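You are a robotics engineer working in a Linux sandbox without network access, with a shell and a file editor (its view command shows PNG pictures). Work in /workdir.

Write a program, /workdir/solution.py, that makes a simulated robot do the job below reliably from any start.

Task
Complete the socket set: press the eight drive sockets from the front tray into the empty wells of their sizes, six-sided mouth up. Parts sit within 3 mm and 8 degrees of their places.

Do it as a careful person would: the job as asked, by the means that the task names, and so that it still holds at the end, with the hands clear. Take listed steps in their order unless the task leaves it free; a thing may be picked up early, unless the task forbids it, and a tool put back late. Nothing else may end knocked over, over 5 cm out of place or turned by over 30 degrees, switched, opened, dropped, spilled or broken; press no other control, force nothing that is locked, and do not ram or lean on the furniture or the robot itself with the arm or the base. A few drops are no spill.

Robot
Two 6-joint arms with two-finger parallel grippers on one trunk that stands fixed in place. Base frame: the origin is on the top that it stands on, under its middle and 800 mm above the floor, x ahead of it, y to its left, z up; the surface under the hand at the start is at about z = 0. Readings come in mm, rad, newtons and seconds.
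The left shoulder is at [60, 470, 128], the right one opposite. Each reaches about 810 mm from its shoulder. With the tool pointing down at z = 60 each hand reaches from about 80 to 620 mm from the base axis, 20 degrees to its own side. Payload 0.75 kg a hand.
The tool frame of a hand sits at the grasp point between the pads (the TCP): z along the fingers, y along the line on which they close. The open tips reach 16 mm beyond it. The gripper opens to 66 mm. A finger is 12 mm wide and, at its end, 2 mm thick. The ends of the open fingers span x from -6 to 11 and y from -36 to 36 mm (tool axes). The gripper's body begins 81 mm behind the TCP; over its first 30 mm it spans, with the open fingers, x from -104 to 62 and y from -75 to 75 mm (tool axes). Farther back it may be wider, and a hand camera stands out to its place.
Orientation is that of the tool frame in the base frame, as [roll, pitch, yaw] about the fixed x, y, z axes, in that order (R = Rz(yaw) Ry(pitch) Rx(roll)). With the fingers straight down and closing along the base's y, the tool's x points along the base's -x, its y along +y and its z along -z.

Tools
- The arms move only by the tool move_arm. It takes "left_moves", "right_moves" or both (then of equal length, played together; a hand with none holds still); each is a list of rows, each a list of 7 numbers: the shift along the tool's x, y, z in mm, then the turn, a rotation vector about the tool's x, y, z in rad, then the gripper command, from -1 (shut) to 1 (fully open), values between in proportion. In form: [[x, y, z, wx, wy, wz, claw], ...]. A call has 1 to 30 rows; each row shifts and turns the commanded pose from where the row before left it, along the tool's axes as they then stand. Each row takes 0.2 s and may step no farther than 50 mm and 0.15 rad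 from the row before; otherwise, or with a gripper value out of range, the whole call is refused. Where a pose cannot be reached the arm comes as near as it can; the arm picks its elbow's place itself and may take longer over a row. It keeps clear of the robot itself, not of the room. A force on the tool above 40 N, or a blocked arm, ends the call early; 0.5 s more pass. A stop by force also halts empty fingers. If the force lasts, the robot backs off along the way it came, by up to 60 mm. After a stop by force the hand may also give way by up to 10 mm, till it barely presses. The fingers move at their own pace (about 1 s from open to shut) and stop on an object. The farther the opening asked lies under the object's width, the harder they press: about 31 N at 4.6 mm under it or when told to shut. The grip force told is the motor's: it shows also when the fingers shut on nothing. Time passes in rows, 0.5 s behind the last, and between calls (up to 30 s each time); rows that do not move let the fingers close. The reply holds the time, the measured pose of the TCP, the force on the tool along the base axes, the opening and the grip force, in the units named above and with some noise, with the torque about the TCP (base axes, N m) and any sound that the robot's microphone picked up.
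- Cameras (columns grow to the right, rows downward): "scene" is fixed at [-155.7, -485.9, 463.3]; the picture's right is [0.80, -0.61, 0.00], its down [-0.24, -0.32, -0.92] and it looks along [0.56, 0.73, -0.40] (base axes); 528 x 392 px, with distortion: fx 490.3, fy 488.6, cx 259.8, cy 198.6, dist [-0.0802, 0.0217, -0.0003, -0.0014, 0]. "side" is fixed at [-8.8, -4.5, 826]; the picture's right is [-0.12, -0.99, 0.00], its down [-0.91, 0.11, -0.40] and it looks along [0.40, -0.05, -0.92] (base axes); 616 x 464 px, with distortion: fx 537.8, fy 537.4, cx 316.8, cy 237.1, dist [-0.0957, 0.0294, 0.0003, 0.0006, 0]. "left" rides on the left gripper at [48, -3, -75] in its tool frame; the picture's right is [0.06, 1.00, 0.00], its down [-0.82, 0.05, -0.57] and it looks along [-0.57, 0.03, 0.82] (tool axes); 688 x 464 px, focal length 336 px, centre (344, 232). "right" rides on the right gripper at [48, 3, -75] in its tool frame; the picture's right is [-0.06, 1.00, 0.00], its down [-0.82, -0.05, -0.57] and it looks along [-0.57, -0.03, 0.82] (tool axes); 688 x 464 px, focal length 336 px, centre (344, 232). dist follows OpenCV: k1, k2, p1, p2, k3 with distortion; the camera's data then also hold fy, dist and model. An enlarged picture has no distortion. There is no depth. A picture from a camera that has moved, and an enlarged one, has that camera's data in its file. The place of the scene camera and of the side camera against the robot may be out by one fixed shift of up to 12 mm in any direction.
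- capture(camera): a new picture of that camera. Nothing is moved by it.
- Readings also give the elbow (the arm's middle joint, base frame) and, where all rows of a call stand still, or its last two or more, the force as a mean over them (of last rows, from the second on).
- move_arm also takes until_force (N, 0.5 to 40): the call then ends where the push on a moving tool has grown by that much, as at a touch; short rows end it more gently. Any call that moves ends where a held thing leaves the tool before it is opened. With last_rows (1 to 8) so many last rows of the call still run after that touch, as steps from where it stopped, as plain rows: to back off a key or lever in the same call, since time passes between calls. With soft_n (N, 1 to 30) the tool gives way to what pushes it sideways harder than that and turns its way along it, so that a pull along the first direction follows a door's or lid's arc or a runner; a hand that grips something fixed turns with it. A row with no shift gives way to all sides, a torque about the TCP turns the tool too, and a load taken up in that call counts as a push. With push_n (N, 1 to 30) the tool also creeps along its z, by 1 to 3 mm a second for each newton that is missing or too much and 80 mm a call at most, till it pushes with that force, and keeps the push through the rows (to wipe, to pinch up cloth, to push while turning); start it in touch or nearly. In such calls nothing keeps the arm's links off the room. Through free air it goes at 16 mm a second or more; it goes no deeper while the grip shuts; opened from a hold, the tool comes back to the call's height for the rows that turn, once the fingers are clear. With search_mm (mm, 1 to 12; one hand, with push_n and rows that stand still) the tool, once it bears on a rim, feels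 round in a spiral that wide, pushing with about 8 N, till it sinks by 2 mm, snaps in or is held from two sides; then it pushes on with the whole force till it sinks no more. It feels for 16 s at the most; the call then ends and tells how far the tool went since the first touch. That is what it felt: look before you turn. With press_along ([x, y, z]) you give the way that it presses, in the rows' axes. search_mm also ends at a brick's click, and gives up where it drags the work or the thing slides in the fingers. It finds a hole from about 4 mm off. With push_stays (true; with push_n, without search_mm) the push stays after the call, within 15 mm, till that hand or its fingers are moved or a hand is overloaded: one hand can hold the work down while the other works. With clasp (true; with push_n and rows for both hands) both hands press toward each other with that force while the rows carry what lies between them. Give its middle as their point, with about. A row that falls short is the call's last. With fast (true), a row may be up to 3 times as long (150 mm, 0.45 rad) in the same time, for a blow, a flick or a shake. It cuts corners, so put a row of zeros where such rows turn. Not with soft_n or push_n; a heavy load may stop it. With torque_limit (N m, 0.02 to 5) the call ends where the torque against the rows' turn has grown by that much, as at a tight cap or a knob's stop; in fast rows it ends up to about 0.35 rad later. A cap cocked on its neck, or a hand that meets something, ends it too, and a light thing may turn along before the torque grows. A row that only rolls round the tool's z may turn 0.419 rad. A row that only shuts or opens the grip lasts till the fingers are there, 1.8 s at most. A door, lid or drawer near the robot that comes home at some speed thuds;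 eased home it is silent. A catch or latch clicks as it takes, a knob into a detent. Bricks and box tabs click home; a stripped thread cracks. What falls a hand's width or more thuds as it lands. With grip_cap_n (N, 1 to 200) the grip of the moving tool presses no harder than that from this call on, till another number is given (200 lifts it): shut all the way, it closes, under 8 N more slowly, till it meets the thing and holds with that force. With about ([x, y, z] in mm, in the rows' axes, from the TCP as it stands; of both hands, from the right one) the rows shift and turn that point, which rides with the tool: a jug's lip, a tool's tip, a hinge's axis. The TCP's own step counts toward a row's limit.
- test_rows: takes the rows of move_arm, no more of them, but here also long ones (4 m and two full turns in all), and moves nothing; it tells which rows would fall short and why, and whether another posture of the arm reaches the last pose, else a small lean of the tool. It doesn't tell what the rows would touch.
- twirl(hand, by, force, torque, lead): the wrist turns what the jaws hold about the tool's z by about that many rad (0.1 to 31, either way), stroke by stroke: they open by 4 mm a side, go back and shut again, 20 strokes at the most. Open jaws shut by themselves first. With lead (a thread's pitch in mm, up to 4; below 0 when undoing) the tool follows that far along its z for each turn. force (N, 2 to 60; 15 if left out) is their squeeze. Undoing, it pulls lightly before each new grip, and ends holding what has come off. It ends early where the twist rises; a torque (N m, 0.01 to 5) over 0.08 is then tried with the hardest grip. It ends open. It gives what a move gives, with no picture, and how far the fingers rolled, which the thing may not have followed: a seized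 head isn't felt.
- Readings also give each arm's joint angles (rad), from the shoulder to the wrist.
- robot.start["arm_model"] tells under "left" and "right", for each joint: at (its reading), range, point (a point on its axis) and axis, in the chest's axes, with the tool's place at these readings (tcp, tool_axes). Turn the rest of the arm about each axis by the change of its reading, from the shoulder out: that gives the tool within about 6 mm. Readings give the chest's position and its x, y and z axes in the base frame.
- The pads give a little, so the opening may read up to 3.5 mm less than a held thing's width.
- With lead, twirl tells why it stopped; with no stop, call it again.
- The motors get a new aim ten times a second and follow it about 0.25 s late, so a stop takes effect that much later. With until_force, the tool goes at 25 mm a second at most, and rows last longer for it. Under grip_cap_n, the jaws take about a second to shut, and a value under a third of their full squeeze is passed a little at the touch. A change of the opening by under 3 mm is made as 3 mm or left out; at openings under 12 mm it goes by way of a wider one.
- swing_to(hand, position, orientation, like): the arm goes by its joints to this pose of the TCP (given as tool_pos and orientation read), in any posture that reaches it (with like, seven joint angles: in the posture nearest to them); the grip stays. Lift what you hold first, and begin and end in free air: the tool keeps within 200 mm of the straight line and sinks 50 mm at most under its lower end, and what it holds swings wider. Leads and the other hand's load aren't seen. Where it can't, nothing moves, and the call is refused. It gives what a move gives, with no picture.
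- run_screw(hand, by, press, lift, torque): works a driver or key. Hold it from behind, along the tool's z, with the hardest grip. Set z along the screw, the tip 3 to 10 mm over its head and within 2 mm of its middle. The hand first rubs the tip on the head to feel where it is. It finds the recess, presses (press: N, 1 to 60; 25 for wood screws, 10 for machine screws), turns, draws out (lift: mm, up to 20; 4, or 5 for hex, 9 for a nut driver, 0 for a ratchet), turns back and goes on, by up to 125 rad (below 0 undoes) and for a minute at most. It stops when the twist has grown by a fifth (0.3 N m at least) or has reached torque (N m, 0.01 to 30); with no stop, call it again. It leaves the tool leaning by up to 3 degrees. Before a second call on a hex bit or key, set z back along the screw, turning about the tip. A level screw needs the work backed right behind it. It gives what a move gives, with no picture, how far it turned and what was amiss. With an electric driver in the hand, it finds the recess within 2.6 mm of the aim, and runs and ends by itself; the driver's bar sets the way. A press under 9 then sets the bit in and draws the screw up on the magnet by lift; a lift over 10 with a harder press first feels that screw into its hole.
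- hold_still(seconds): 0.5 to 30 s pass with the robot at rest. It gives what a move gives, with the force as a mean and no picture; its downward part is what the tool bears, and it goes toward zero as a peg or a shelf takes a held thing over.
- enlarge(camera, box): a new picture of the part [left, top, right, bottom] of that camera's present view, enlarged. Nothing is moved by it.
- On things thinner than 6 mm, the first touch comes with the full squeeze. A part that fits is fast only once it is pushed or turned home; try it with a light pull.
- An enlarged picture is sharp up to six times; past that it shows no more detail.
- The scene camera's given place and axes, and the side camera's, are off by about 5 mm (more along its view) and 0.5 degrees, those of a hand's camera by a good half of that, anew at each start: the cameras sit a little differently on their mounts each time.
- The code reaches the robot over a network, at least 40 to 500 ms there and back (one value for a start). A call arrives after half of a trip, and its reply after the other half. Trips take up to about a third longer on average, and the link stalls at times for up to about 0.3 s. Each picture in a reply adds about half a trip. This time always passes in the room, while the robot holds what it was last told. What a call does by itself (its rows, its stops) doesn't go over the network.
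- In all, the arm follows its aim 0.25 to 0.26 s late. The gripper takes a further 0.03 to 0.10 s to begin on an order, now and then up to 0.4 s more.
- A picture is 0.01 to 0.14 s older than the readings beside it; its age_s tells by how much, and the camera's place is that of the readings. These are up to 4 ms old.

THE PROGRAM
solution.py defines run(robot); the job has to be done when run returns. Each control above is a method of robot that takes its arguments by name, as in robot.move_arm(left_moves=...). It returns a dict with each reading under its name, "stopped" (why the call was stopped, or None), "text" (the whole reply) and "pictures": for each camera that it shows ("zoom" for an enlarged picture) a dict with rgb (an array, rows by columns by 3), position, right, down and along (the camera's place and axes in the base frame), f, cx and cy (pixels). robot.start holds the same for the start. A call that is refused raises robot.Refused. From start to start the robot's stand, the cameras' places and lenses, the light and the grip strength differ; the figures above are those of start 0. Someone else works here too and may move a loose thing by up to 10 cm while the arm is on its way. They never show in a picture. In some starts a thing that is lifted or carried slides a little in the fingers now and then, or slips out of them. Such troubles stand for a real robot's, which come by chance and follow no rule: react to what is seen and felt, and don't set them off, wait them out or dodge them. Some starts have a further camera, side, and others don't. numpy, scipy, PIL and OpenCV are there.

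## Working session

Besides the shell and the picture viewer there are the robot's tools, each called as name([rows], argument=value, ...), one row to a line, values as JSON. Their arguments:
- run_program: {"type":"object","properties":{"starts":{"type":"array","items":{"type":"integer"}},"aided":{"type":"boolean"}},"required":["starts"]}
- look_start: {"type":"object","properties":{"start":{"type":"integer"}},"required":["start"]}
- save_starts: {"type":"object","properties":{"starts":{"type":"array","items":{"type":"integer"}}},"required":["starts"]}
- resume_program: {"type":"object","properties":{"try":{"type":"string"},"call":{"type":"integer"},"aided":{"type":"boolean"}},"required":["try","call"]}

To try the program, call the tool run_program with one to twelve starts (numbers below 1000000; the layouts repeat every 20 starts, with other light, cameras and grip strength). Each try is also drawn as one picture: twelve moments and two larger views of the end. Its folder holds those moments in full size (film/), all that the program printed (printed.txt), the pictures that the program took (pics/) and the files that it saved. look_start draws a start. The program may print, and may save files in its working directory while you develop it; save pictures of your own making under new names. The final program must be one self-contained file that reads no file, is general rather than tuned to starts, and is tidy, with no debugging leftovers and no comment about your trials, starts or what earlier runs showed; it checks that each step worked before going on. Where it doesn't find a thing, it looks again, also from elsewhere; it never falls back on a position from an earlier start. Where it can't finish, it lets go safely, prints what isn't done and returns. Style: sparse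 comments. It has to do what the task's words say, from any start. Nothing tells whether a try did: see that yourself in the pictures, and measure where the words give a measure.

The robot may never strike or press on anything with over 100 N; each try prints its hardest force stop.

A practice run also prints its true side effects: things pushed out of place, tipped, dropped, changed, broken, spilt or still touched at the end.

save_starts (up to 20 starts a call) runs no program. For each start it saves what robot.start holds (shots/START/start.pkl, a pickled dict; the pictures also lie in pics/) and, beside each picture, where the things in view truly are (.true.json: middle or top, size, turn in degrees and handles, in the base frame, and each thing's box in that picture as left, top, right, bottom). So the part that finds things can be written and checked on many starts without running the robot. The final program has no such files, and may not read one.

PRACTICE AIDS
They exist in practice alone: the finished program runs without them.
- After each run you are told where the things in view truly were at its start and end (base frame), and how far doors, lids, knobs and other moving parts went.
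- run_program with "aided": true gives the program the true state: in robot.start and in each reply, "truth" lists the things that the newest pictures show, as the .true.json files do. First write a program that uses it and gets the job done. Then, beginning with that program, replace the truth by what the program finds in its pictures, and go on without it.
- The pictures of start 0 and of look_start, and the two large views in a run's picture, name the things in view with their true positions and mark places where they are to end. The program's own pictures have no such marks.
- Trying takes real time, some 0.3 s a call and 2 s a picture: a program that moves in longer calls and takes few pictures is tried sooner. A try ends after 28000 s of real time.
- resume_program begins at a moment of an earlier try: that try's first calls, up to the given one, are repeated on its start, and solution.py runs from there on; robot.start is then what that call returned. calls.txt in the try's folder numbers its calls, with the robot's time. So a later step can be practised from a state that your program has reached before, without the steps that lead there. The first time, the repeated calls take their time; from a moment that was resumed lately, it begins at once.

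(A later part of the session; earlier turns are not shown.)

run_program(starts=[0,6,1], aided=true)

```text
start 0: the program ran to its end; ended at 99 s after 91 calls; force stops 0; side effects: none; picture: runs/005_start0/film.png
truly, at the start (base frame, mm): three-eighths drive socket middle [311.0, 108.0, 23.0], turned -90.0 degrees; three-eighths drive socket middle [310.0, -64.0, 23.0], turned -90.0 degrees; three-eighths drive socket middle [310.0, 22.0, 23.0], turned 83.0 degrees; three-eighths drive socket middle [329.0, 151.0, 21.0], turned 83.0 degrees; three-eighths drive socket middle [310.0, -150.0, 21.0], turned 78.0 degrees; three-eighths drive socket middle [328.0, -21.0, 21.0], turned 87.0 degrees; quarter drive socket middle [329.0, 65.0, 20.0], turned 80.0 degrees; quarter drive socket middle [320.0, -116.0, 20.0], turned -9.0 degrees; small ratchet reversing lever middle [401.0, 144.0, 36.0], turned to -24.0 degrees (shut -24.0, open 24.0); small ratchet release button middle [402.0, 163.0, 36.0], slid to -0.0 (shut 0.0, open 2.0); small ratchet middle [402.0, 102.0, 30.0], turned -90.0 degrees; quarter drive socket middle [342.0, -218.0, 26.0], turned 153.0 degrees; quarter drive socket middle [309.0, -218.0, 26.0], turned -12.0 degrees; quarter drive socket middle [294.0, -218.0, 26.0], turned 159.0 degrees; quarter drive socket middle [360.0, -218.0, 26.0], turned 87.0 degrees; quarter drive socket middle [324.0, 220.0, 26.0], turned 90.0 degrees
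truly, at the end (base frame, mm): three-eighths drive socket middle [311.0, 108.0, 23.0], turned -90.0 degrees; three-eighths drive socket middle [310.0, -64.0, 23.0], turned -90.0 degrees; three-eighths drive socket middle [310.0, 22.0, 23.0], turned 83.0 degrees; three-eighths drive socket middle [329.0, 151.0, 21.0], turned 83.0 degrees; three-eighths drive socket middle [310.0, -150.0, 21.0], turned 78.0 degrees; three-eighths drive socket middle [328.0, -21.0, 21.0], turned 87.0 degrees; quarter drive socket middle [329.0, 65.0, 20.0], turned 80.0 degrees; quarter drive socket middle [320.0, -116.0, 20.0], turned -9.0 degrees; flange nut middle [310.0, 282.0, 23.0], turned -90.0 degrees; wide stud washer middle [310.0, 282.0, 19.0], turned -90.0 degrees; quarter drive socket middle [292.0, 220.0, 26.0], turned 36.0 degrees; quarter drive socket middle [307.0, 220.0, 26.0], turned -105.0 degrees; quarter drive socket middle [324.0, 220.0, 26.0], turned 90.0 degrees; quarter drive socket middle [264.0, 220.0, 26.0], turned 98.0 degrees; quarter drive socket middle [294.0, -218.0, 26.0], turned 159.0 degrees; quarter drive socket middle [309.0, -218.0, 26.0], turned -12.0 degrees
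truly, parts that move: small ratchet reversing lever turns from -24 (shut) to 24 (open) degrees: -24 at the start, -24 to -24 on the way, -24 at the end; small ratchet release button slides from 0 (shut) to 2 (open) mm: -0 at the start, -0 to -0 on the way, -0 at the end; large ratchet reversing lever turns from -24 (shut) to 24 (open) degrees: -24 at the start, -24 to -24 on the way, -24 at the end; large ratchet release button slides from 0 (shut) to 2 (open) mm: -0 at the start, -0 to -0 on the way, -0 at the end
 right t 81.1 cmd [450. -50. 110.] got [450.4 -47.7  99.1] rot [-0.87  0.4   0.38] F [7.8, 7.9, 0.0] w 66.0 0.1 None
dth: 66.0
right_finger_force: 0.1
right_joint angles: [0.761, 0.719, 0.0, 0.925, 0.19, 1.337, 0.726]
right_elbow: [234.9, -303.0, 314.9]
right joints allow a turn about the tool's z of: [2.269, -3.665]
chest position: [0.0, -0.1, 128.1]
chest axes: [[1.0, 0.0, 0.0], [0.0, 1.0, 0.0], [0.0, 0.0, 1.0]]

start 6: the program ran to its end; ended at 107 s after 91 calls; force stops 0; side effects: none; picture: runs/005_start6/film.png
truly, at the start (base frame, mm): three-eighths drive socket middle [311.0, 108.0, 23.0], turned -90.0 degrees; three-eighths drive socket middle [310.0, -64.0, 23.0], turned -90.0 degrees; three-eighths drive socket middle [310.0, 22.0, 23.0], turned 83.0 degrees; three-eighths drive socket middle [329.0, 151.0, 21.0], turned 83.0 degrees; three-eighths drive socket middle [310.0, -150.0, 21.0], turned 78.0 degrees; three-eighths drive socket middle [328.0, -21.0, 21.0], turned 87.0 degrees; quarter drive socket middle [329.0, 65.0, 20.0], turned 80.0 degrees; quarter drive socket middle [320.0, -116.0, 20.0], turned -9.0 degrees; small ratchet release button middle [402.0, 163.0, 36.0], slid to -0.0 (shut 0.0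, open 2.0); small ratchet reversing lever middle [401.0, 144.0, 36.0], turned to -24.0 degrees (shut -24.0, open 24.0); quarter drive socket middle [360.0, 220.0, 26.0], turned 89.0 degrees; quarter drive socket middle [379.0, 220.0, 26.0], turned -42.0 degrees; quarter drive socket middle [341.0, 220.0, 26.0], turned 88.0 degrees; quarter drive socket middle [401.0, 218.0, 26.0], turned 150.0 degrees; quarter drive socket middle [324.0, 220.0, 26.0], turned 90.0 degrees; quarter drive socket middle [307.0, 220.0, 26.0], turned -105.0 degrees
truly, at the end (base frame, mm): three-eighths drive socket middle [311.0, 108.0, 23.0], turned -90.0 degrees; three-eighths drive socket middle [310.0, -64.0, 23.0], turned -90.0 degrees; three-eighths drive socket middle [310.0, 22.0, 23.0], turned 83.0 degrees; three-eighths drive socket middle [329.0, 151.0, 21.0], turned 83.0 degrees; three-eighths drive socket middle [310.0, -150.0, 21.0], turned 78.0 degrees; three-eighths drive socket middle [328.0, -21.0, 21.0], turned 87.0 degrees; quarter drive socket middle [329.0, 65.0, 20.0], turned 80.0 degrees; quarter drive socket middle [320.0, -116.0, 20.0], turned -9.0 degrees; flange nut middle [310.0, 282.0, 23.0], turned -90.0 degrees; wide stud washer middle [310.0, 282.0, 19.0], turned -90.0 degrees; quarter drive socket middle [292.0, 220.0, 26.0], turned 36.0 degrees; quarter drive socket middle [307.0, 220.0, 26.0], turned -105.0 degrees; quarter drive socket middle [324.0, 220.0, 26.0], turned 90.0 degrees; quarter drive socket middle [294.0, -218.0, 26.0], turned 159.0 degrees; quarter drive socket middle [264.0, 220.0, 26.0], turned 98.0 degrees; quarter drive socket middle [309.0, -218.0, 26.0], turned -12.0 degrees
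truly, parts that move: small ratchet release button slides from 0 (shut) to 2 (open) mm: -0 at the start, -0 to -0 on the way, -0 at the end; small ratchet reversing lever turns from -24 (shut) to 24 (open) degrees: -24 at the start, -24 to -24 on the way, -24 at the end; large ratchet reversing lever turns from -24 (shut) to 24 (open) degrees: -24 at the start, -24 to -24 on the way, -24 at the end; large ratchet release button slides from 0 (shut) to 2 (open) mm: -0 at the start, -0 to -0 on the way, -0 at the end
 left t 35.3 cmd [450.  50. 110.] got [449.3  47.7  98. ] rot [ 1.1   0.63 -0.38] F [5.2, -5.6, -0.3] w 66.0 0.1 None
th: 66.0
right_finger_force: 0.0
right_joint angles: [0.527, -0.269, 0.0, 1.888, 0.005, 1.522, 0.527]
right_elbow: [40.9, -481.0, 433.1]
left joints allow a turn about the tool's z of: [3.665, -2.269]
chest position: [-0.1, -0.1, 128.0]
chest axes: [[1.0, 0.0, 0.0], [0.0, 1.0, 0.0], [0.0, 0.0, 1.0]]
 right t 88.2 cmd [450. -50. 110.] got [449.6 -48.3  99.3] rot [-0.7   0.68  0.61] F [7.0, 7.0, 0.7] w 66.0 0.0 None
th: 66.0
right_finger_force: 0.0
right_joint angles: [0.759, 0.716, 0.0, 0.93, 0.195, 1.337, 0.719]
right_elbow: [235.0, -304.1, 315.0]
right joints allow a turn about the tool's z of: [2.269, -3.665]
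chest position: [-0.1, -0.1, 128.0]
chest axes: [[1.0, 0.0, 0.0], [0.0, 1.0, 0.0], [0.0, 0.0, 1.0]]

start 1: the program ran to its end; ended at 104 s after 91 calls; force stops 0; side effects: none; picture: runs/005_start1/film.png
truly, at the start (base frame, mm): three-eighths drive socket middle [261.0, 58.0, 23.0], turned -90.0 degrees; three-eighths drive socket middle [260.0, -114.0, 23.0], turned -90.0 degrees; three-eighths drive socket middle [260.0, -28.0, 23.0], turned 83.0 degrees; three-eighths drive socket middle [279.0, 101.0, 21.0], turned 83.0 degrees; three-eighths drive socket middle [260.0, -200.0, 21.0], turned 78.0 degrees; three-eighths drive socket middle [278.0, -71.0, 21.0], turned 87.0 degrees; quarter drive socket middle [279.0, 15.0, 20.0], turned 80.0 degrees; quarter drive socket middle [270.0, -166.0, 20.0], turned -9.0 degrees; three-eighths drive socket middle [390.0, -268.0, 25.0], turned 120.0 degrees; three-eighths drive socket middle [412.0, -268.0, 25.0], turned -112.0 degrees; quarter drive socket middle [350.0, -268.0, 26.0], turned 6.0 degrees; three-eighths drive socket middle [434.0, -268.0, 25.0], turned 141.0 degrees; quarter drive socket middle [329.0, -268.0, 26.0], turned -115.0 degrees; three-eighths drive socket middle [457.0, -262.0, 25.0], turned -101.0 degrees; quarter drive socket middle [310.0, -268.0, 26.0], turned 87.0 degrees; three-eighths drive socket middle [461.0, -242.0, 25.0], turned 43.0 degrees
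truly, at the end (base frame, mm): three-eighths drive socket middle [261.0, 58.0, 23.0], turned -90.0 degrees; three-eighths drive socket middle [260.0, -114.0, 23.0], turned -90.0 degrees; three-eighths drive socket middle [260.0, -28.0, 23.0], turned 83.0 degrees; three-eighths drive socket middle [279.0, 101.0, 21.0], turned 83.0 degrees; three-eighths drive socket middle [260.0, -200.0, 21.0], turned 78.0 degrees; three-eighths drive socket middle [278.0, -71.0, 21.0], turned 87.0 degrees; quarter drive socket middle [279.0, 15.0, 20.0], turned 80.0 degrees; quarter drive socket middle [270.0, -166.0, 20.0], turned -9.0 degrees; quarter drive socket middle [310.0, -268.0, 26.0], turned 87.0 degrees; quarter drive socket middle [292.0, -268.0, 26.0], turned 153.0 degrees; quarter drive socket middle [329.0, -268.0, 26.0], turned -115.0 degrees; quarter drive socket middle [259.0, -268.0, 26.0], turned -12.0 degrees; quarter drive socket middle [350.0, -268.0, 26.0], turned 6.0 degrees; quarter drive socket middle [244.0, -268.0, 26.0], turned 159.0 degrees; pressure sensor middle [440.0, 450.0, 94.0], turned -90.0 degrees; quarter drive socket middle [229.0, -268.0, 26.0], turned -173.0 degrees
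truly, parts that move: small ratchet release button slides from 0 (shut) to 2 (open) mm: -0 at the start, -0 to -0 on the way, -0 at the end; small ratchet reversing lever turns from -24 (shut) to 24 (open) degrees: -24 at the start, -24 to -24 on the way, -24 at the end; large ratchet release button slides from 0 (shut) to 2 (open) mm: -0 at the start, -0 to -0 on the way, -0 at the end; large ratchet reversing lever turns from -24 (shut) to 24 (open) degrees: -24 at the start, -24 to -24 on the way, -24 at the end
 left t 33.7 cmd [450.  50. 110.] got [448.5  47.3  99. ] rot [ 0.42  0.91 -0.61] F [5.6, -5.1, -0.6] w 66.0 0.0 None
h: 66.0
right_finger_force: 0.0
right_joint angles: [0.532, -0.267, 0.0, 1.881, -0.003, 1.525, 0.529]
right_elbow: [40.9, -481.0, 432.9]
left joints allow a turn about the tool's z of: [3.665, -2.269]
chest position: [-0.1, -0.2, 127.9]
chest axes: [[1.0, 0.0, 0.0], [0.0, 1.0, 0.0], [0.0, 0.0, 1.0]]
 right t 62.0 cmd [350. -30. 150.] got [350.1 -32.1 140. ] rot [-1.12  0.51  0.33] F [5.8, 8.3, 1.4] w 66.0 0.1 None
h: 66.0
right_finger_force: 0.1
right_joint angles: [0.988, 0.653, 0.0, 0.885, -0.003, 1.625, 0.981]
right_elbow: [186.0, -278.2, 330.1]
right joints allow a turn about the tool's z of: [1.92, -4.014]
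chest position: [-0.1, -0.2, 127.9]
chest axes: [[1.0, 0.0, 0.0], [0.0, 1.0, 0.0], [0.0, 0.0, 1.0]]
 right t 85.4 cmd [450. -50. 110.] got [449.6 -48.2  97.9] rot [-1.1   0.51  0.5 ] F [8.3, 7.3, -0.1] w 66.0 0.1 None
h: 66.0
right_finger_force: 0.1
right_joint angles: [0.763, 0.719, 0.0, 0.927, 0.188, 1.339, 0.724]
right_elbow: [235.1, -303.0, 315.2]
right joints allow a turn about the tool's z of: [2.269, -3.665]
chest position: [-0.1, -0.2, 127.9]
chest axes: [[1.0, 0.0, 0.0], [0.0, 1.0, 0.0], [0.0, 0.0, 1.0]]
```

```bash
cd /workdir; cat > dev/vis.py <<'EOF'
import numpy as np, cv2
from scipy.spatial.transform import Rotation as Rot
from scipy.ndimage import map_coordinates, gaussian_filter1d, maximum_filter

UP = np.array([0.0, 0.0, 1.0])

def unit(v):
    return v / np.linalg.norm(v, axis=-1, keepdims=True)

def turn(w):
    return cv2.Rodrigues(np.asarray(w, float))[0]

def plane_axes(n):
    a = unit(np.cross(n, [0.0, 1.0, 0.0] if abs(n[1]) < 0.9 else [1.0, 0.0, 0.0]))
    return a, np.cross(n, a)

class View:
    def __init__(self, pic):
        self.rgb = pic['rgb']
        self.gray = self.rgb.astype(np.float32).mean(axis=2)
        self.f, self.c = pic['f'], np.array([pic['cx'], pic['cy']]) - 0.5
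        self.C = np.array(pic['position'], float)
        self.R = Rot.from_matrix(np.column_stack([pic['right'], pic['down'], pic['along']])).as_matrix()

    def project(self, P):
        q = (P - self.C) @ self.R
        return q[..., :2] / np.maximum(q[..., 2:], 1e-3) * self.f + self.c

    def sample(self, P, img=None):
        uv = self.project(P)
        return map_coordinates(self.gray if img is None else img, [uv[..., 1], uv[..., 0]], order=1, cval=np.nan)

    def rays(self, P):
        return unit((P - self.C) @ self.R)

    def on_plane(self, rays, point, normal=UP):
        d = rays @ self.R.T
        return self.C + d * (((point - self.C) @ normal) / (d @ normal))[..., None]

    def flatten(self, z, lo, hi, scale, img=None):
        """Picture of the level plane at z; rows run along x, columns along y."""
        n = np.ceil((np.asarray(hi) - lo) * scale).astype(int)
        K = np.array([[self.f, 0, self.c[0]], [0, self.f, self.c[1]], [0, 0, 1]])
        M = np.column_stack([[0, 1 / scale, 0], [1 / scale, 0, 0], np.array([lo[0], lo[1], z]) - self.C])
        return cv2.warpPerspective(self.gray if img is None else img, K @ self.R.T @ M, (n[1], n[0]),
                                   flags=cv2.INTER_LINEAR | cv2.WARP_INVERSE_MAP)

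def fit_round(ang, rad, ok, order):
    """Robust fit of radius against angle: circle (order 1) or ellipse (order 2)."""
    A = np.column_stack([np.ones_like(ang)] + [f(k * ang) for k in range(1, order + 1) for f in (np.cos, np.sin)])
    ridge = np.diag([0, 1e-3, 1e-3, 0.3, 0.3][:A.shape[1]])
    w = ok.astype(float)
    for soft in (1.0, 0.5, 0.3, 0.2, 0.15, 0.15):
        c = np.linalg.solve(A.T @ (A * w[:, None]) + ridge + 1e-9 * np.eye(A.shape[1]), A.T @ (w * rad))
        res = rad - A @ c
        w = ok / (1 + (res / soft) ** 2) ** 2
    return c, res

def peak(g, mask):
    g = np.where(mask & np.isfinite(g), g, -1e9)
    i = np.clip(g.argmax(axis=1), 1, g.shape[1] - 2)
    k = np.arange(len(g))
    a, b, c = g[k, i - 1], g[k, i], g[k, i + 1]
    good = (a > -1e8) & (c > -1e8) & (b >= a) & (b >= c)
    return i + np.where(good, 0.5 * (a - c) / np.minimum(a - 2 * b + c, -1e-9), 0), np.where(good, b, 0)

def trace_ring(view, centre, radius, normal=UP, reach=1.6, n=48):
    """Follows a socket's bright rim round. Gives its middle, outer radius and the rays to its mid-line."""
    a, b = plane_axes(normal)
    ang = np.arange(n) * 2 * np.pi / n
    dirs = np.cos(ang)[:, None] * a + np.sin(ang)[:, None] * b
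    centre = np.array(centre, float)
    px = np.linalg.norm(centre - view.C) / view.f
    step, oval = 0.08, np.zeros(n)
    off = np.arange(-5.0, 3.5, step)
    for win in (reach, 0.9, 0.6):
        r = np.maximum((radius + oval)[:, None] + off, 0)
        prof = view.sample(centre + dirs[:, None] * r[..., None])
        g = gaussian_filter1d(prof, max(0.6 * px, 0.12) / step, axis=1, order=1) / step
        i, fall = peak(-g, np.abs(off) <= win)
        out = off[0] + i * step
        top = np.nan_to_num(prof[np.arange(n), np.clip(i - 0.8 / step, 0, len(off) - 1).astype(int)])
        ok = (fall > 0.35 * np.percentile(fall, 80)) & (fall > 15) & (top > 0.55 * np.percentile(top, 80))
        if ok.sum() < 0.35 * n:
            return None
        outer = radius + oval + out
        c, res = fit_round(ang, outer, ok, 2)
        last = centre
        centre = centre + c[1] * a + c[2] * b
        radius, oval = c[0], c[3] * np.cos(2 * ang) + c[4] * np.sin(2 * ang)
        if not 4 < radius < 19:
            return None
    tol = max(0.12, 0.45 * px)
    ok &= np.abs(res) < tol
    j, rise = peak(g, (off < out[:, None] - 0.7) & (off > out[:, None] - 3.6))
    width = (i - j) * step
    both = ok & (rise > 0.35 * fall)
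    if both.sum() < 0.2 * n:
        return None
    wall = np.median(width[both])
    both &= np.abs(width - wall) < 2 * tol
    mid = outer - np.where(both, width, wall) / 2
    P = last + dirs * mid[:, None]
    return dict(centre=centre, outer=radius, mid=radius - wall / 2, wall=wall, cover=ok.mean(), both=both.mean(),
                oval=np.hypot(c[3], c[4]) / radius, bright=np.median(top[ok]), rays=view.rays(P[ok]), px=px)

def ring_kernel(r):
    k = int(r + 3)
    y, x = np.mgrid[-k:k + 1, -k:k + 1]
    ker = np.clip(1.2 - np.abs(np.hypot(x, y) - r), 0, 1).astype(np.float32)
    return ker / ker.sum()

def find_rings(view, z, reach=300.0, scale=1.6):
    h, w = view.gray.shape
    edge = np.array([[u, v] for u in np.linspace(0, w, 9) for v in np.linspace(0, h, 9)])
    d = unit(np.column_stack([(edge - view.c) / view.f, np.ones(len(edge))])) @ view.R.T
    span = np.minimum((view.C[2] - z) / np.maximum(-d[:, 2], 1e-3), reach)
    P = view.C + d * span[:, None]
    lo, hi = P[:, :2].min(0), P[:, :2].max(0)
    flat = view.flatten(z, lo, hi, scale, cv2.GaussianBlur(view.gray, (0, 0), max(0.3, 0.3 * view.f / (view.C[2] - z) / scale)))
    ridge = cv2.morphologyEx(flat, cv2.MORPH_TOPHAT, cv2.getStructuringElement(cv2.MORPH_ELLIPSE, (9, 9)))
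    ridge = np.clip((ridge - 12) / 45, 0, 1)
    radii = np.arange(4.4, 16.0, 0.5)
    cover = [cv2.filter2D(ridge, -1, ring_kernel(r * scale), borderType=cv2.BORDER_CONSTANT) for r in np.arange(4.4, 19.0, 0.5)]
    score = np.array([cover[k] - 0.7 * cover[k + 5] for k in range(len(radii))])
    best, which = score.max(0), score.argmax(0)
    ii, jj = np.nonzero((best == cv2.dilate(best, np.ones((7, 7)))) & (best > 0.33))
    rings = []
    for k in np.argsort(-best[ii, jj])[:90]:
        i, j = ii[k], jj[k]
        c, r = np.array([lo[0] + i / scale, lo[1] + j / scale, z]), radii[which[i, j]] + 0.9
        if np.linalg.norm(c - view.C) > reach or any(np.linalg.norm(c - o['centre']) < 0.8 * (o['outer'] + r) for o in rings):
            continue
        ring = trace_ring(view, c, r)
        if ring and ring['cover'] > 0.6 and ring['both'] > 0.3 and ring['oval'] < 0.12 and ring['bright'] > 110:
            rings.append(ring)
    return rings

def draw(view, rings, k=1):
    im = cv2.resize(view.rgb, None, fx=k, fy=k).copy()
    for r in rings:
        uv = r['rays'][:, :2] / r['rays'][:, 2:] * view.f + view.c
        for u in uv: cv2.circle(im, tuple(np.round((u + .5) * k - .5).astype(int)), 0 if k == 1 else 1, (255, 0, 0), -1)
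        u = view.project(r['centre']) * k
        cv2.putText(im, '%.1f' % (2 * r['outer']), (int(u[0]) - 14, int(u[1]) + 4), 0, 0.4, (0, 255, 0), 1)
    return im
EOF
cat > dev/t1.py <<'EOF'
import sys,pickle,time; sys.path.insert(0,'dev')
from vis import *
st,log=pickle.load(open('runs/005_start6/log.pkl','rb'))
ims=[]
for k in [0,2,12,22,26,36]:
    side,p,R,rep=log[k]
    v=View(rep['pictures'][side]); t=time.time()
    rings=find_rings(v,37); print(k,len(rings),time.time()-t, np.median([r['oval'] for r in rings]))
    ims.append(draw(v,rings))
cv2.imwrite('v/a.jpg',np.vstack([np.hstack(ims[i:i+2]) for i in (0,2,4)])[:,:,::-1],[1,92])
EOF
python3 dev/t1.py
```

```text
0 12 1.72208571434021 0.01786072455116798
2 11 1.7675464153289795 0.010739756985321595
12 6 1.6916580200195312 0.02413855047846705
22 11 1.2275304794311523 0.010434991644025218
26 15 1.1368417739868164 0.01639002866962467
36 3 1.3730525970458984 0.01762709401141788
```

View /workdir/v/a.jpg

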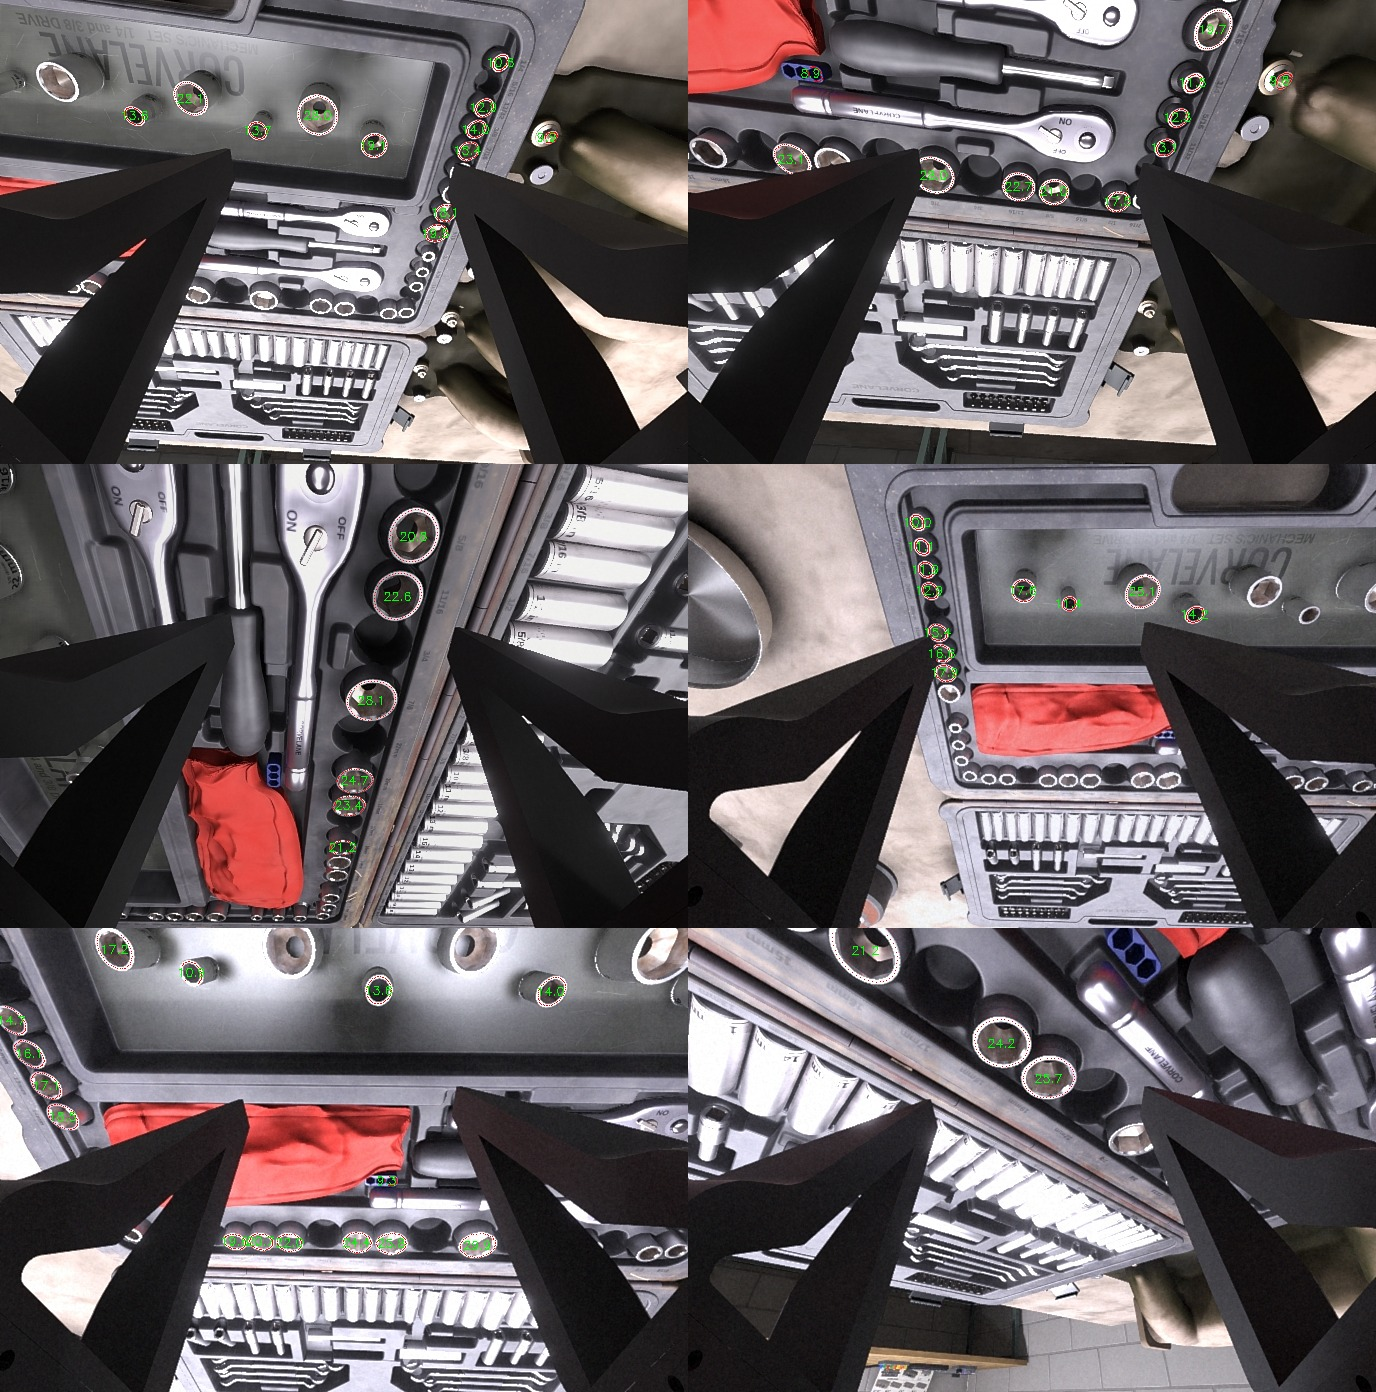

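```bash
cd /workdir; python3 - <<'EOF'
import re
s=open('dev/vis.py').read()
old=s[s.index("    rings = []\n    for k in np.argsort"):s.index("def draw")]
new='''    found = []
    for k in np.argsort(-best[ii, jj])[:90]:
        i, j = ii[k], jj[k]
        c, r = np.array([lo[0] + i / scale, lo[1] + j / scale, z]), radii[which[i, j]] + 0.9
        if np.linalg.norm(c - view.C) > reach or any(np.linalg.norm(c - o['centre']) + r < o['outer'] + 2 for o in found):
            continue
        ring = trace_ring(view, c, r)
        if (ring and ring['cover'] > 0.6 and ring['both'] > 0.3 and ring['oval'] < 0.12 and ring['bright'] > 110
                and ring['outer'] > 4.8):
            found.append(ring)
    rings = []
    for ring in sorted(found, key=lambda o: -o['outer'] * o['cover'] ** 2):
        if all(np.linalg.norm(ring['centre'] - o['centre']) > 0.8 * (o['outer'] + ring['outer']) for o in rings):
            rings.append(ring)
    return rings

'''
open('dev/vis.py','w').write(s.replace(old,new))
EOF
cat > dev/t2.py <<'EOF'
import sys,pickle,time,json,glob; sys.path.insert(0,'dev')
from vis import *
T={}
def add(things,off):
    for t in things:
        if 'drive socket' in t['name']:
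            T[(t['centre'][0]+off[0],t['centre'][1]+off[1])]=(t['size'][0],t['foot_top_z'])
D={}
for s,off in ((0,(0,0)),(6,(0,0)),(1,(50,50))):
    st,log=pickle.load(open(f'runs/005_start{s}/log.pkl','rb'))
    out=[]
    for side,p,R,rep in log:
        tr=rep['truth']; add(tr['things'] if isinstance(tr,dict) else tr,off)
        v=View(rep['pictures'][side]); rings=find_rings(v,37)
        out.append(dict(side=side,cmd=(p,R),rep={k:x for k,x in rep.items() if k not in('pictures','truth','text')},C=v.C,R=v.R,rings=rings))
    D[s]=(st['arm_model'],out,off)
for k in sorted(T,key=lambda k:np.arctan2(k[1],k[0]-250) if abs(k[1])>200 or k[0]>400 else 9): print(k,T[k],end='; ')
pickle.dump((T,D),open('dev/d1.pkl','wb'))
EOF
python3 dev/t2.py
```

```text
(264.0, -218.0) (12.0, [13.0, 38.0]); (279.0, -218.0) (12.0, [13.0, 38.0]); (294.0, -218.0) (12.0, [13.0, 38.0]); (309.0, -218.0) (13.0, [13.0, 38.0]); (342.0, -218.0) (16.0, [13.0, 38.0]); (360.0, -218.0) (17.0, [13.0, 38.0]); (379.0, -218.0) (18.0, [13.0, 38.0]); (400.0, -218.0) (20.0, [13.0, 38.0]); (440.0, -218.0) (17.0, [11.0, 38.0]); (462.0, -218.0) (17.0, [11.0, 38.0]); (484.0, -218.0) (17.0, [11.0, 38.0]); (507.0, -212.0) (17.0, [11.0, 38.0]); (511.0, -192.0) (17.0, [11.0, 38.0]); (511.0, -172.0) (18.0, [11.0, 38.0]); (512.0, -129.0) (20.0, [11.0, 38.0]); (511.0, -107.0) (21.0, [11.0, 38.0]); (511.0, -84.0) (22.0, [11.0, 38.0]); (509.0, -29.0) (26.0, [8.0, 38.0]); (509.0, -2.0) (27.0, [8.0, 38.0]); (508.0, 65.0) (30.0, [8.0, 38.0]); (510.0, 125.0) (24.0, [8.0, 38.0]); (510.0, 151.0) (22.0, [11.0, 38.0]); (512.0, 198.0) (19.0, [11.0, 38.0]); (508.0, 216.0) (18.0, [11.0, 38.0]); (468.0, 217.0) (17.0, [11.0, 38.0]); (448.0, 218.0) (17.0, [11.0, 38.0]); (428.0, 219.0) (17.0, [11.0, 38.0]); (401.0, 218.0) (20.0, [13.0, 38.0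]); (379.0, 220.0) (18.0, [13.0, 38.0]); (360.0, 220.0) (18.0, [13.0, 38.0]); (341.0, 220.0) (16.0, [13.0, 38.0]); (324.0, 220.0) (16.0, [13.0, 38.0]); (307.0, 220.0) (14.0, [13.0, 38.0]); (292.0, 220.0) (13.0, [13.0, 38.0]); (264.0, 220.0) (12.0, [13.0, 38.0]); (311.0, 108.0) (30.0, [8.0, 38.0]); (310.0, -64.0) (27.0, [8.0, 38.0]); (310.0, 22.0) (24.0, [8.0, 38.0]); (329.0, 151.0) (21.0, [8.0, 35.0]); (310.0, -150.0) (19.0, [8.0, 35.0]); (328.0, -21.0) (17.0, [8.0, 35.0]); (329.0, 65.0) (14.0, [8.0, 33.0]); (320.0, -116.0) (12.0, [8.0, 33.0]); 
```

```bash
cd /workdir; cat > dev/t3.py <<'EOF'
import sys,pickle; sys.path.insert(0,'dev')
from vis import *
from scipy.optimize import least_squares
from scipy.sparse import lil_matrix
np.set_printoptions(linewidth=200,suppress=True,precision=2)
T,D=pickle.load(open('dev/d1.pkl','rb'))
keys=list(T); P0=np.array([[k[0],k[1],T[k][1][1]] for k in keys]); size=np.array([T[k][0] for k in keys])
views=[]
for s,(am,out,off) in D.items():
    off=np.array([*off,0.])
    for o in out:
        c=np.array([r['centre'] for r in o['rings']])+off; d=np.array([2*r['outer'] for r in o['rings']])
        best=None
        ok=(d[:,None]<size[None]+1.5)&(d[:,None]>size[None]-np.where(size==17,6.5,3.5))
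        for i in range(len(c)):
            for j in np.nonzero(ok[i])[0]:
                sh=(P0[j]-c[i])[:2]
                if np.linalg.norm(sh)>30: continue
                for it in range(3):
                    if it==0: cc=c[:,:2]+sh
                    dist=np.linalg.norm(cc[:,None]-P0[None,:,:2],axis=2)+100*~ok
                    m=dist.argmin(1); g=dist.min(1)<5
                    if g.sum()>=3:
                        a=c[g,0]+1j*c[g,1]; b=P0[m[g],0]+1j*P0[m[g],1]
                        k=np.polyfit(a,b,1); w=np.polyval(k,c[:,0]+1j*c[:,1]); cc=np.c_[w.real,w.imag]
                sc=np.sum(np.maximum(0,1-(dist.min(1)/6)**2))-np.linalg.norm(sh)/40
                if best is None or sc>best[0]: best=(sc,m,g)
        obs=[(m,r) for m,g,r in zip(best[1],best[2],o['rings']) if g]
        if len(obs)>=4: views.append(dict(s=s,o=o,C=o['C']+off,R=o['R'],obs=obs,off=off))
print(len(views))
n=len(keys); mid=np.zeros(n)
for j in range(n): mid[j]=np.median([r['mid'] for v in views for m,r in v['obs'] if m==j] or [size[j]/2-1])
for v in views:
    v['rays']=np.vstack([r['rays'][::2] for m,r in v['obs']]); v['idx']=np.concatenate([[m]*len(r['rays'][::2]) for m,r in v['obs']])
def vres(v,x,P,mid):
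    C=v['C']+x[:3]; R=turn(x[3:]/100)@v['R']; d=v['rays']@R.T; p=P[v['idx']]
    t=(p[:,2]-C[2])/d[:,2]; h=C+d*t[:,None]
    return (np.linalg.norm((h-p)[:,:2],axis=1)-mid[v['idx']])/t*336/0.3
free=np.array([T[k][1][0]==8 and k[0]<400 for k in keys])
X=np.zeros((len(views),6))
for i,v in enumerate(views): X[i]=least_squares(lambda x:vres(v,x,P0,mid),X[i],loss='soft_l1').x
def unpack(x):
    m=x[:4*n].reshape(n,4); return P0+m[:,:3],mid+m[:,3],x[4*n:].reshape(-1,6),m
def res(x):
    P,md,X,m=unpack(x)
    return np.concatenate([vres(v,X[i],P,md) for i,v in enumerate(views)]+[(m*np.c_[np.ones((n,2))/0.3,np.where(free,2,100),np.ones(n)*.1]).ravel()])
x0=np.r_[np.zeros(4*n),X.ravel()]
S=lil_matrix((len(res(x0)),len(x0))); k=0
for i,v in enumerate(views):
    for m in v['idx']:
        S[k,4*m:4*m+4]=1; S[k,4*n+6*i:4*n+6*i+6]=1; k+=1
for j in range(4*n): S[k+j,j]=1
from scipy.optimize._numdiff import approx_derivative, group_columns
import scipy.sparse as sp
gr=group_columns(S); x=x0
for it in range(8):
    r=res(x); J=approx_derivative(res,x,sparsity=(S,gr),abs_step=1e-4,method='2-point'); w=1/(1+(r/1.5)**2); w[k:]=1
    H=(J.T@sp.diags(w)@J).toarray(); x=x-np.linalg.solve(H,J.T@(w*r))
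print('rms px',np.median(np.abs(res(x)))*1.48*.3)
P,md,X,m=unpack(x); cov=np.linalg.inv(H)
for j in np.argsort([np.arctan2(k[1],k[0]-250) if abs(k[1])>200 or k[0]>400 else 9 for k in keys]): print(P[j],round(2*md[j],2),round(float(np.median([r['wall'] for v in views for mm,r in v['obs'] if mm==j] or [0])),2),size[j],end=' | ')
print()
for i,v in enumerate(views):
    v['Ct']=v['C']+X[i,:3]-v['off']; v['Rt']=turn(X[i,3:]/100)@v['R']; a=4*n+6*i; v['cov']=cov[a:a+6,a:a+6]
    if v['s']==0: print(v['s'],v['o']['side'],v['o']['cmd'][0],len(v['obs']),X[i,:3],np.degrees(X[i,3:]/100),np.sqrt(np.diag(v['cov'])))
pickle.dump((keys,P,md,size,views),open('dev/d2.pkl','wb'))
EOF
python3 dev/t3.py
```

```text
116
rms px 0.14769651548099702
[ 263.94 -218.19   38.  ] 8.33 1.8 12.0 | [ 278.97 -218.16   38.  ] 9.46 1.9 12.0 | [ 293.99 -218.15   38.  ] 10.3 1.74 12.0 | [ 309.   -218.14   38.  ] 11.35 1.73 13.0 | [ 342.05 -218.11   38.  ] 13.77 1.8 16.0 | [ 360.05 -218.11   38.  ] 15.07 2.04 17.0 | [ 379.06 -218.09   38.  ] 16.15 2.04 18.0 | [ 400.04 -218.08   38.  ] 17.48 2.11 20.0 | [ 440.02 -218.04   38.  ] 9.6 2.25 17.0 | [ 461.99 -218.04   38.  ] 10.57 2.16 17.0 | [ 483.98 -218.03   38.  ] 11.74 2.16 17.0 | [ 506.99 -212.02   37.99] 12.87 2.07 17.0 | [ 510.98 -192.05   38.  ] 14.04 2.21 17.0 | [ 510.98 -172.07   38.  ] 15.16 2.18 18.0 | [ 511.8  -128.63   38.  ] 17.47 2.24 20.0 | [ 510.9  -106.81   38.  ] 18.66 2.13 21.0 | [510.89 -83.53  38.  ] 19.76 2.16 22.0 | [508.71 -29.    38.  ] 22.11 2.08 26.0 | [508.9   -1.79  38.  ] 23.25 2.09 27.0 | [508.11  65.43  38.  ] 26.87 2.13 30.0 | [509.51 124.98  38.  ] 21.38 2.18 24.0 | [510.47 150.43  38.  ] 19.6 1.96 22.0 | [512.26 197.91  38.  ] 15.99 2.0 19.0 | [508.2  216.26  38.  ] 14.19 1.92 18.0 | [467.94 217.06  38.  ] 11.43 1.87 17.0 | [448.05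 218.03  38.  ] 10.55 1.88 17.0 | [427.62 218.64  38.  ] 9.31 2.33 17.0 | [400.79 217.92  37.99] 17.78 1.9 20.0 | [378.99 219.64  38.  ] 16.68 1.66 18.0 | [360.25 220.35  38.  ] 15.71 1.65 18.0 | [341.21 219.98  38.  ] 14.79 1.5 16.0 | [323.7  220.01  38.  ] 13.86 1.55 16.0 | [307.18 220.04  38.  ] 12.19 1.66 14.0 | [292.16 220.07  38.  ] 11.26 1.52 13.0 | [264.15 220.14  38.  ] 8.75 1.72 12.0 | [ 309.94 -150.08   34.71] 16.2 1.93 19.0 | [329.06 150.98  34.77] 17.72 1.78 21.0 | [309.97  21.99  37.77] 20.82 1.98 24.0 | [309.93 -64.07  37.81] 23.13 1.93 27.0 | [311.01 108.04  37.85] 26.49 1.9 30.0 | [ 320.32 -115.66   32.79] 10.12 1.58 12.0 | [329.01  65.    32.71] 12.62 1.55 14.0 | [327.95 -21.06  34.75] 12.23 1.9 17.0 | 
0 left [280. 130. 200.] 10 [-0.74 -4.08 -1.52] [-0.39 -1.17  1.52] [0.38 0.32 0.2  0.1  0.16 0.05]
0 left [380. 130. 190.] 11 [-0.47 -4.   -1.62] [-0.23 -1.19  1.53] [0.43 0.38 0.31 0.12 0.18 0.09]
0 left [440. 130. 170.] 8 [-1.08 -3.54 -1.7 ] [-0.2  -1.38  1.53] [0.55 0.53 0.23 0.2  0.24 0.12]
0 left [440.  60. 150.] 7 [-0.54 -4.56 -1.31] [-0.25 -1.19  1.64] [0.35 0.34 0.2  0.13 0.16 0.08]
0 left [350.  30. 150.] 11 [-0.5  -4.74 -1.3 ] [-0.28 -1.07  1.61] [0.09 0.13 0.08 0.04 0.04 0.03]
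0 left [270.  30. 150.] 8 [-0.86 -4.42 -1.42] [-0.43 -1.06  1.54] [0.44 0.16 0.23 0.04 0.24 0.04]
0 left [270. 120. 110.] 9 [-0.62 -3.48 -1.41] [-0.45 -1.08  1.36] [0.12 0.19 0.11 0.08 0.05 0.05]
0 left [250. 210. 130.] 11 [ 0.13 -2.91 -0.88] [-0.49 -0.98  1.36] [0.12 0.28 0.25 0.14 0.09 0.05]
0 left [330. 210. 110.] 17 [ 0.05 -3.37 -1.05] [-0.17 -1.1   1.33] [0.09 0.12 0.11 0.05 0.04 0.04]
0 left [420. 210. 110.] 8 [ 0.17 -3.57 -1.23] [-0.06 -1.11  1.41] [0.2  0.21 0.24 0.13 0.15 0.05]
0 left [480. 200. 120.] 6 [-0.48 -3.75 -1.59] [ 0.01 -1.41  1.45] [0.57 0.24 0.38 0.12 0.38 0.07]
0 left [480. 130. 110.] 6 [-2.08 -4.18 -1.29] [-0.07 -1.43  1.55] [0.58 0.15 0.3  0.07 0.4  0.05]
0 left [480. 130. 110.] 6 [-2.94 -3.17 -0.82] [-0.29 -1.45  1.51] [0.66 0.11 0.26 0.07 0.45 0.05]
0 left [480.  50. 110.] 6 [-3.34 -3.42  0.03] [-0.12 -0.86  1.74] [0.49 0.09 0.3  0.08 0.39 0.05]
0 left [450.  50. 110.] 4 [ 0.09 -4.24 -0.33] [-0.06 -0.56  1.66] [0.48 0.15 0.46 0.07 0.36 0.07]
0 left [400. 180. 120.] 12 [ 0.61 -1.8  -0.56] [-0.39 -1.06  1.42] [0.15 0.48 0.25 0.31 0.07 0.05]
0 left [470. 150. 120.] 8 [ 0.86 -0.73  0.54] [-0.38 -0.93  1.46] [0.31 0.44 0.35 0.29 0.14 0.09]
0 left [300. 100. 120.] 9 [ 0.01 -1.37  0.16] [-0.44 -0.95  1.44] [0.16 0.2  0.23 0.13 0.08 0.04]
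0 left [300. 100. 120.] 8 [-0.94 -3.52 -1.96] [ 0.15 -1.17  1.53] [0.13 0.24 0.14 0.12 0.05 0.04]
0 left [300. 180. 130.] 8 [-1.53 -4.22 -1.87] [-0.28 -1.42  1.25] [0.14 0.3  0.18 0.16 0.08 0.04]
0 left [280. 130. 200.] 12 [-0.42 -3.79 -1.31] [-0.39 -1.16  1.49] [0.29 0.3  0.18 0.1  0.12 0.05]
0 right [ 280. -130.  200.] 13 [ 5.55  2.8  -6.61] [-1.5  -2.11  0.27] [0.32 0.31 0.18 0.1  0.14 0.05]
0 right [ 380. -130.  190.] 13 [ 4.37  3.97 -7.15] [-2.02 -1.79  0.  ] [0.47 0.4  0.32 0.12 0.2  0.09]
0 right [ 440. -130.  170.] 10 [ 2.56  3.74 -7.74] [-1.99 -2.    0.01] [0.55 0.57 0.22 0.21 0.25 0.12]
0 right [440. -60. 150.] 8 [ 2.17  5.61 -7.36] [-1.88 -1.75 -0.91] [0.33 0.3  0.23 0.12 0.17 0.07]
0 right [350. -30. 150.] 11 [ 3.54  4.63 -7.01] [-1.59 -2.06 -0.13] [0.1  0.12 0.09 0.04 0.04 0.03]
0 right [270. -30. 150.] 7 [ 3.48  3.34 -6.83] [-1.1  -2.39  0.33] [0.52 0.17 0.26 0.05 0.29 0.04]
0 right [ 270. -120.  110.] 8 [ 4.41  2.29 -6.55] [-1.15 -2.05  1.17] [0.11 0.21 0.14 0.11 0.05 0.05]
0 right [ 250. -210.  130.] 10 [ 5.72  2.86 -6.6 ] [-1.96 -1.79  1.17] [0.12 1.05 0.29 0.65 0.09 0.05]
0 right [ 330. -210.  110.] 16 [ 5.03  2.4  -6.9 ] [-1.97 -1.54  1.23] [0.09 0.11 0.1  0.05 0.04 0.03]
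0 right [ 420. -210.  110.] 7 [ 3.99  3.68 -7.15] [-2.35 -1.38  0.93] [0.25 0.28 0.31 0.19 0.2  0.06]
0 right [ 480. -200.  120.] 6 [ 2.18  4.6  -7.91] [-2.56 -1.91  0.55] [0.8  0.54 0.48 0.33 0.54 0.12]
0 right [ 480. -130.  110.] 8 [ 1.53  7.04 -5.76] [-2.37 -1.69  0.24] [0.57 0.16 0.28 0.08 0.4  0.05]
0 right [ 480. -130.  110.] 6 [-1.06  7.33 -4.56] [-2.35 -1.79  0.24] [0.83 0.19 0.34 0.14 0.58 0.06]
0 right [ 400. -180.  120.] 12 [ 3.1   1.3  -7.92] [-2.1  -1.72  0.87] [0.14 0.14 0.08 0.06 0.07 0.04]
0 right [ 470. -150.  120.] 7 [-0.24  0.58 -6.85] [-2.1  -2.08  0.42] [0.33 0.45 0.38 0.31 0.16 0.11]
0 right [ 300. -100.  120.] 11 [ 0.84 -0.15 -6.22] [-1.51 -2.46  0.85] [0.12 0.18 0.27 0.14 0.06 0.04]
0 right [ 300. -100.  120.] 16 [ 2.1   3.14 -8.71] [-1.97 -1.91  0.74] [0.08 0.12 0.09 0.04 0.03 0.03]
0 right [ 300. -180.  130.] 10 [ 4.63  4.24 -5.25] [-1.81 -1.95  0.94] [0.1  0.24 0.12 0.12 0.05 0.04]
0 right [ 280. -130.  200.] 13 [ 5.09  2.82 -6.94] [-1.51 -2.15  0.31] [0.29 0.29 0.17 0.1  0.13 0.04]
```

```bash
cd /workdir; cat > dev/kin.py <<'EOF'
import numpy as np, cv2
from scipy.spatial.transform import Rotation as Rot
def turn(w): return cv2.Rodrigues(np.asarray(w, float))[0]
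def turn_of(R): return Rot.from_matrix(R).as_rotvec()
class Chain:
    def __init__(self, model, chest):
        self.keep = [i for i, a in enumerate(model['axis']) if np.linalg.norm(a) > 0.5]
        self.at = np.array(model['at'])[self.keep]
        self.range = np.array(model['range'])[self.keep]
        self.points = np.array(model['point'])[self.keep] + chest
        self.axes = np.array(model['axis'])[self.keep]
        self.axes /= np.linalg.norm(self.axes, axis=1)[:, None]
        self.tcp = np.array(model['tcp']) + chest
        self.tool = Rot.from_matrix(np.array(model['tool_axes']).T).as_matrix()
    def forward(self, q):
        R, t, pts, axs = np.eye(3), np.zeros(3), [], []
        for p, a, d in zip(self.points, self.axes, q - self.at):
            pts.append(R @ p + t); axs.append(R @ a)
            S = turn(a * d)
            R, t = R @ S, t + R @ (p - S @ p)
        return R @ self.tcp + t, R @ self.tool, np.array(pts), np.array(axs)
    def inverse(self, p, R, q):
        q = np.array(q, float)
        for _ in range(40):
            p0, R0, pts, axs = self.forward(q)
            e = np.r_[p - p0, 200 * turn_of(R @ R0.T)]
            if np.abs(e).max() < 1e-3: break
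            J = np.vstack([np.cross(axs, p0 - pts).T, 200 * axs.T])
            d = np.linalg.solve(J.T @ J + 1.0 * np.eye(6), J.T @ e)
            q += d * min(1, 0.3 / np.abs(d).max())
        return q, np.abs(e).max()
EOF
cat > dev/t4.py <<'EOF'
import sys,pickle; sys.path.insert(0,'dev')
from kin import *
np.set_printoptions(linewidth=200,suppress=True,precision=2)
T,D=pickle.load(open('dev/d1.pkl','rb')); keys,P,md,size,views=pickle.load(open('dev/d2.pkl','rb'))
for s in D:
  for side in ('left','right'):
    ch=Chain(D[s][0][side],np.array([0,0,128.]))
    vs=[v for v in views if v['s']==s and v['o']['side']==side]
    rows=[]; fe=[]; db=[]
    for v in vs:
        rep=v['o']['rep']; q=np.array(rep[side+'_joint angles'])[ch.keep]
        p=np.array(rep[side+'_tool_pos']); R=Rot.from_euler('xyz',rep[side+'_orientation']).as_matrix()
        p0,R0,pts,axs=ch.forward(q); fe.append(np.r_[p-p0,np.degrees(turn_of(R@R0.T))])
        qc,_=ch.inverse(*v['o']['cmd'],q); db.append((qc-q)*1000)
        C=v['o']['C']; y=np.r_[v['Ct']-C,100*turn_of(v['Rt']@v['o']['R'].T)]
        J=np.vstack([np.cross(axs,C-pts).T/100,axs.T])
        mount=np.zeros((6,6)); mount[:3,:3]=R; mount[3:,3:]=R
        coms=[((pts[1]+pts[2])/2,1.0,1),((pts[2]+pts[4])/2,0.8,3),(pts[4]*.5+p*.5,0.8,5)]
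        tau=np.array([sum(m*np.cross(c-pts[j],[0,0,-1])@axs[j] for c,m,k in coms if j<=k)/500 for j in range(6)])
        rows.append((y,v['cov'],dict(off=J,mount=mount,sag=J*tau,lin=J*(q-np.array([.7,.4,1.3,0,1.4,.7])),back=J*np.clip((qc-q)/0.002,-1,1),load=J*(qc-q)*100,base=np.vstack([np.eye(3),np.zeros((3,3))]))))
    if s==0: print('FK err',np.mean(fe,0),np.std(fe,0),'\ncmd-meas mrad',np.abs(db).max(0), np.percentile(np.abs(db),70,axis=0))
    pri=dict(off=[4]*6,mount=[4]*3+[.5]*3,sag=[3]*6,lin=[2]*6,back=[1]*6,load=[1]*6,base=[2]*3)
    for use in (['off','mount'],['off','mount','sag'],['off','mount','sag','back'],['off','mount','sag','load'],['off','mount','sag','lin'],['off','mount','sag','lin','back']):
        A=[];b=[]
        for y,cov,f in rows:
            W=np.linalg.cholesky(np.linalg.inv(cov+np.diag([.1]*3+[.05]*3)**2)).T
            A.append(W@np.hstack([f[u] for u in use])); b.append(W@y)
        A=np.vstack(A);b=np.concatenate(b); pr=np.concatenate([pri[u] for u in use])
        x=np.linalg.solve(A.T@A+np.diag(1/pr**2.),A.T@b)
        r=np.array([y-np.hstack([f[u] for u in use])@x for y,cov,f in rows])
        print(s,side,use[2:],'chi %.2f'%np.std(A@x-b),r.std(0), x.reshape(-1,6).round(1).tolist() if len(use)==5 else '')
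EOF
python3 dev/t4.py
```

```text
Traceback (most recent call last):
  File "/workdir/dev/t4.py", line 11, in <module>
    rep=v['o']['rep']; q=np.array(rep[side+'_joint angles'])[ch.keep]
                                  ~~~^^^^^^^^^^^^^^^^^^^^^^
KeyError: 'left_joint angles'
```

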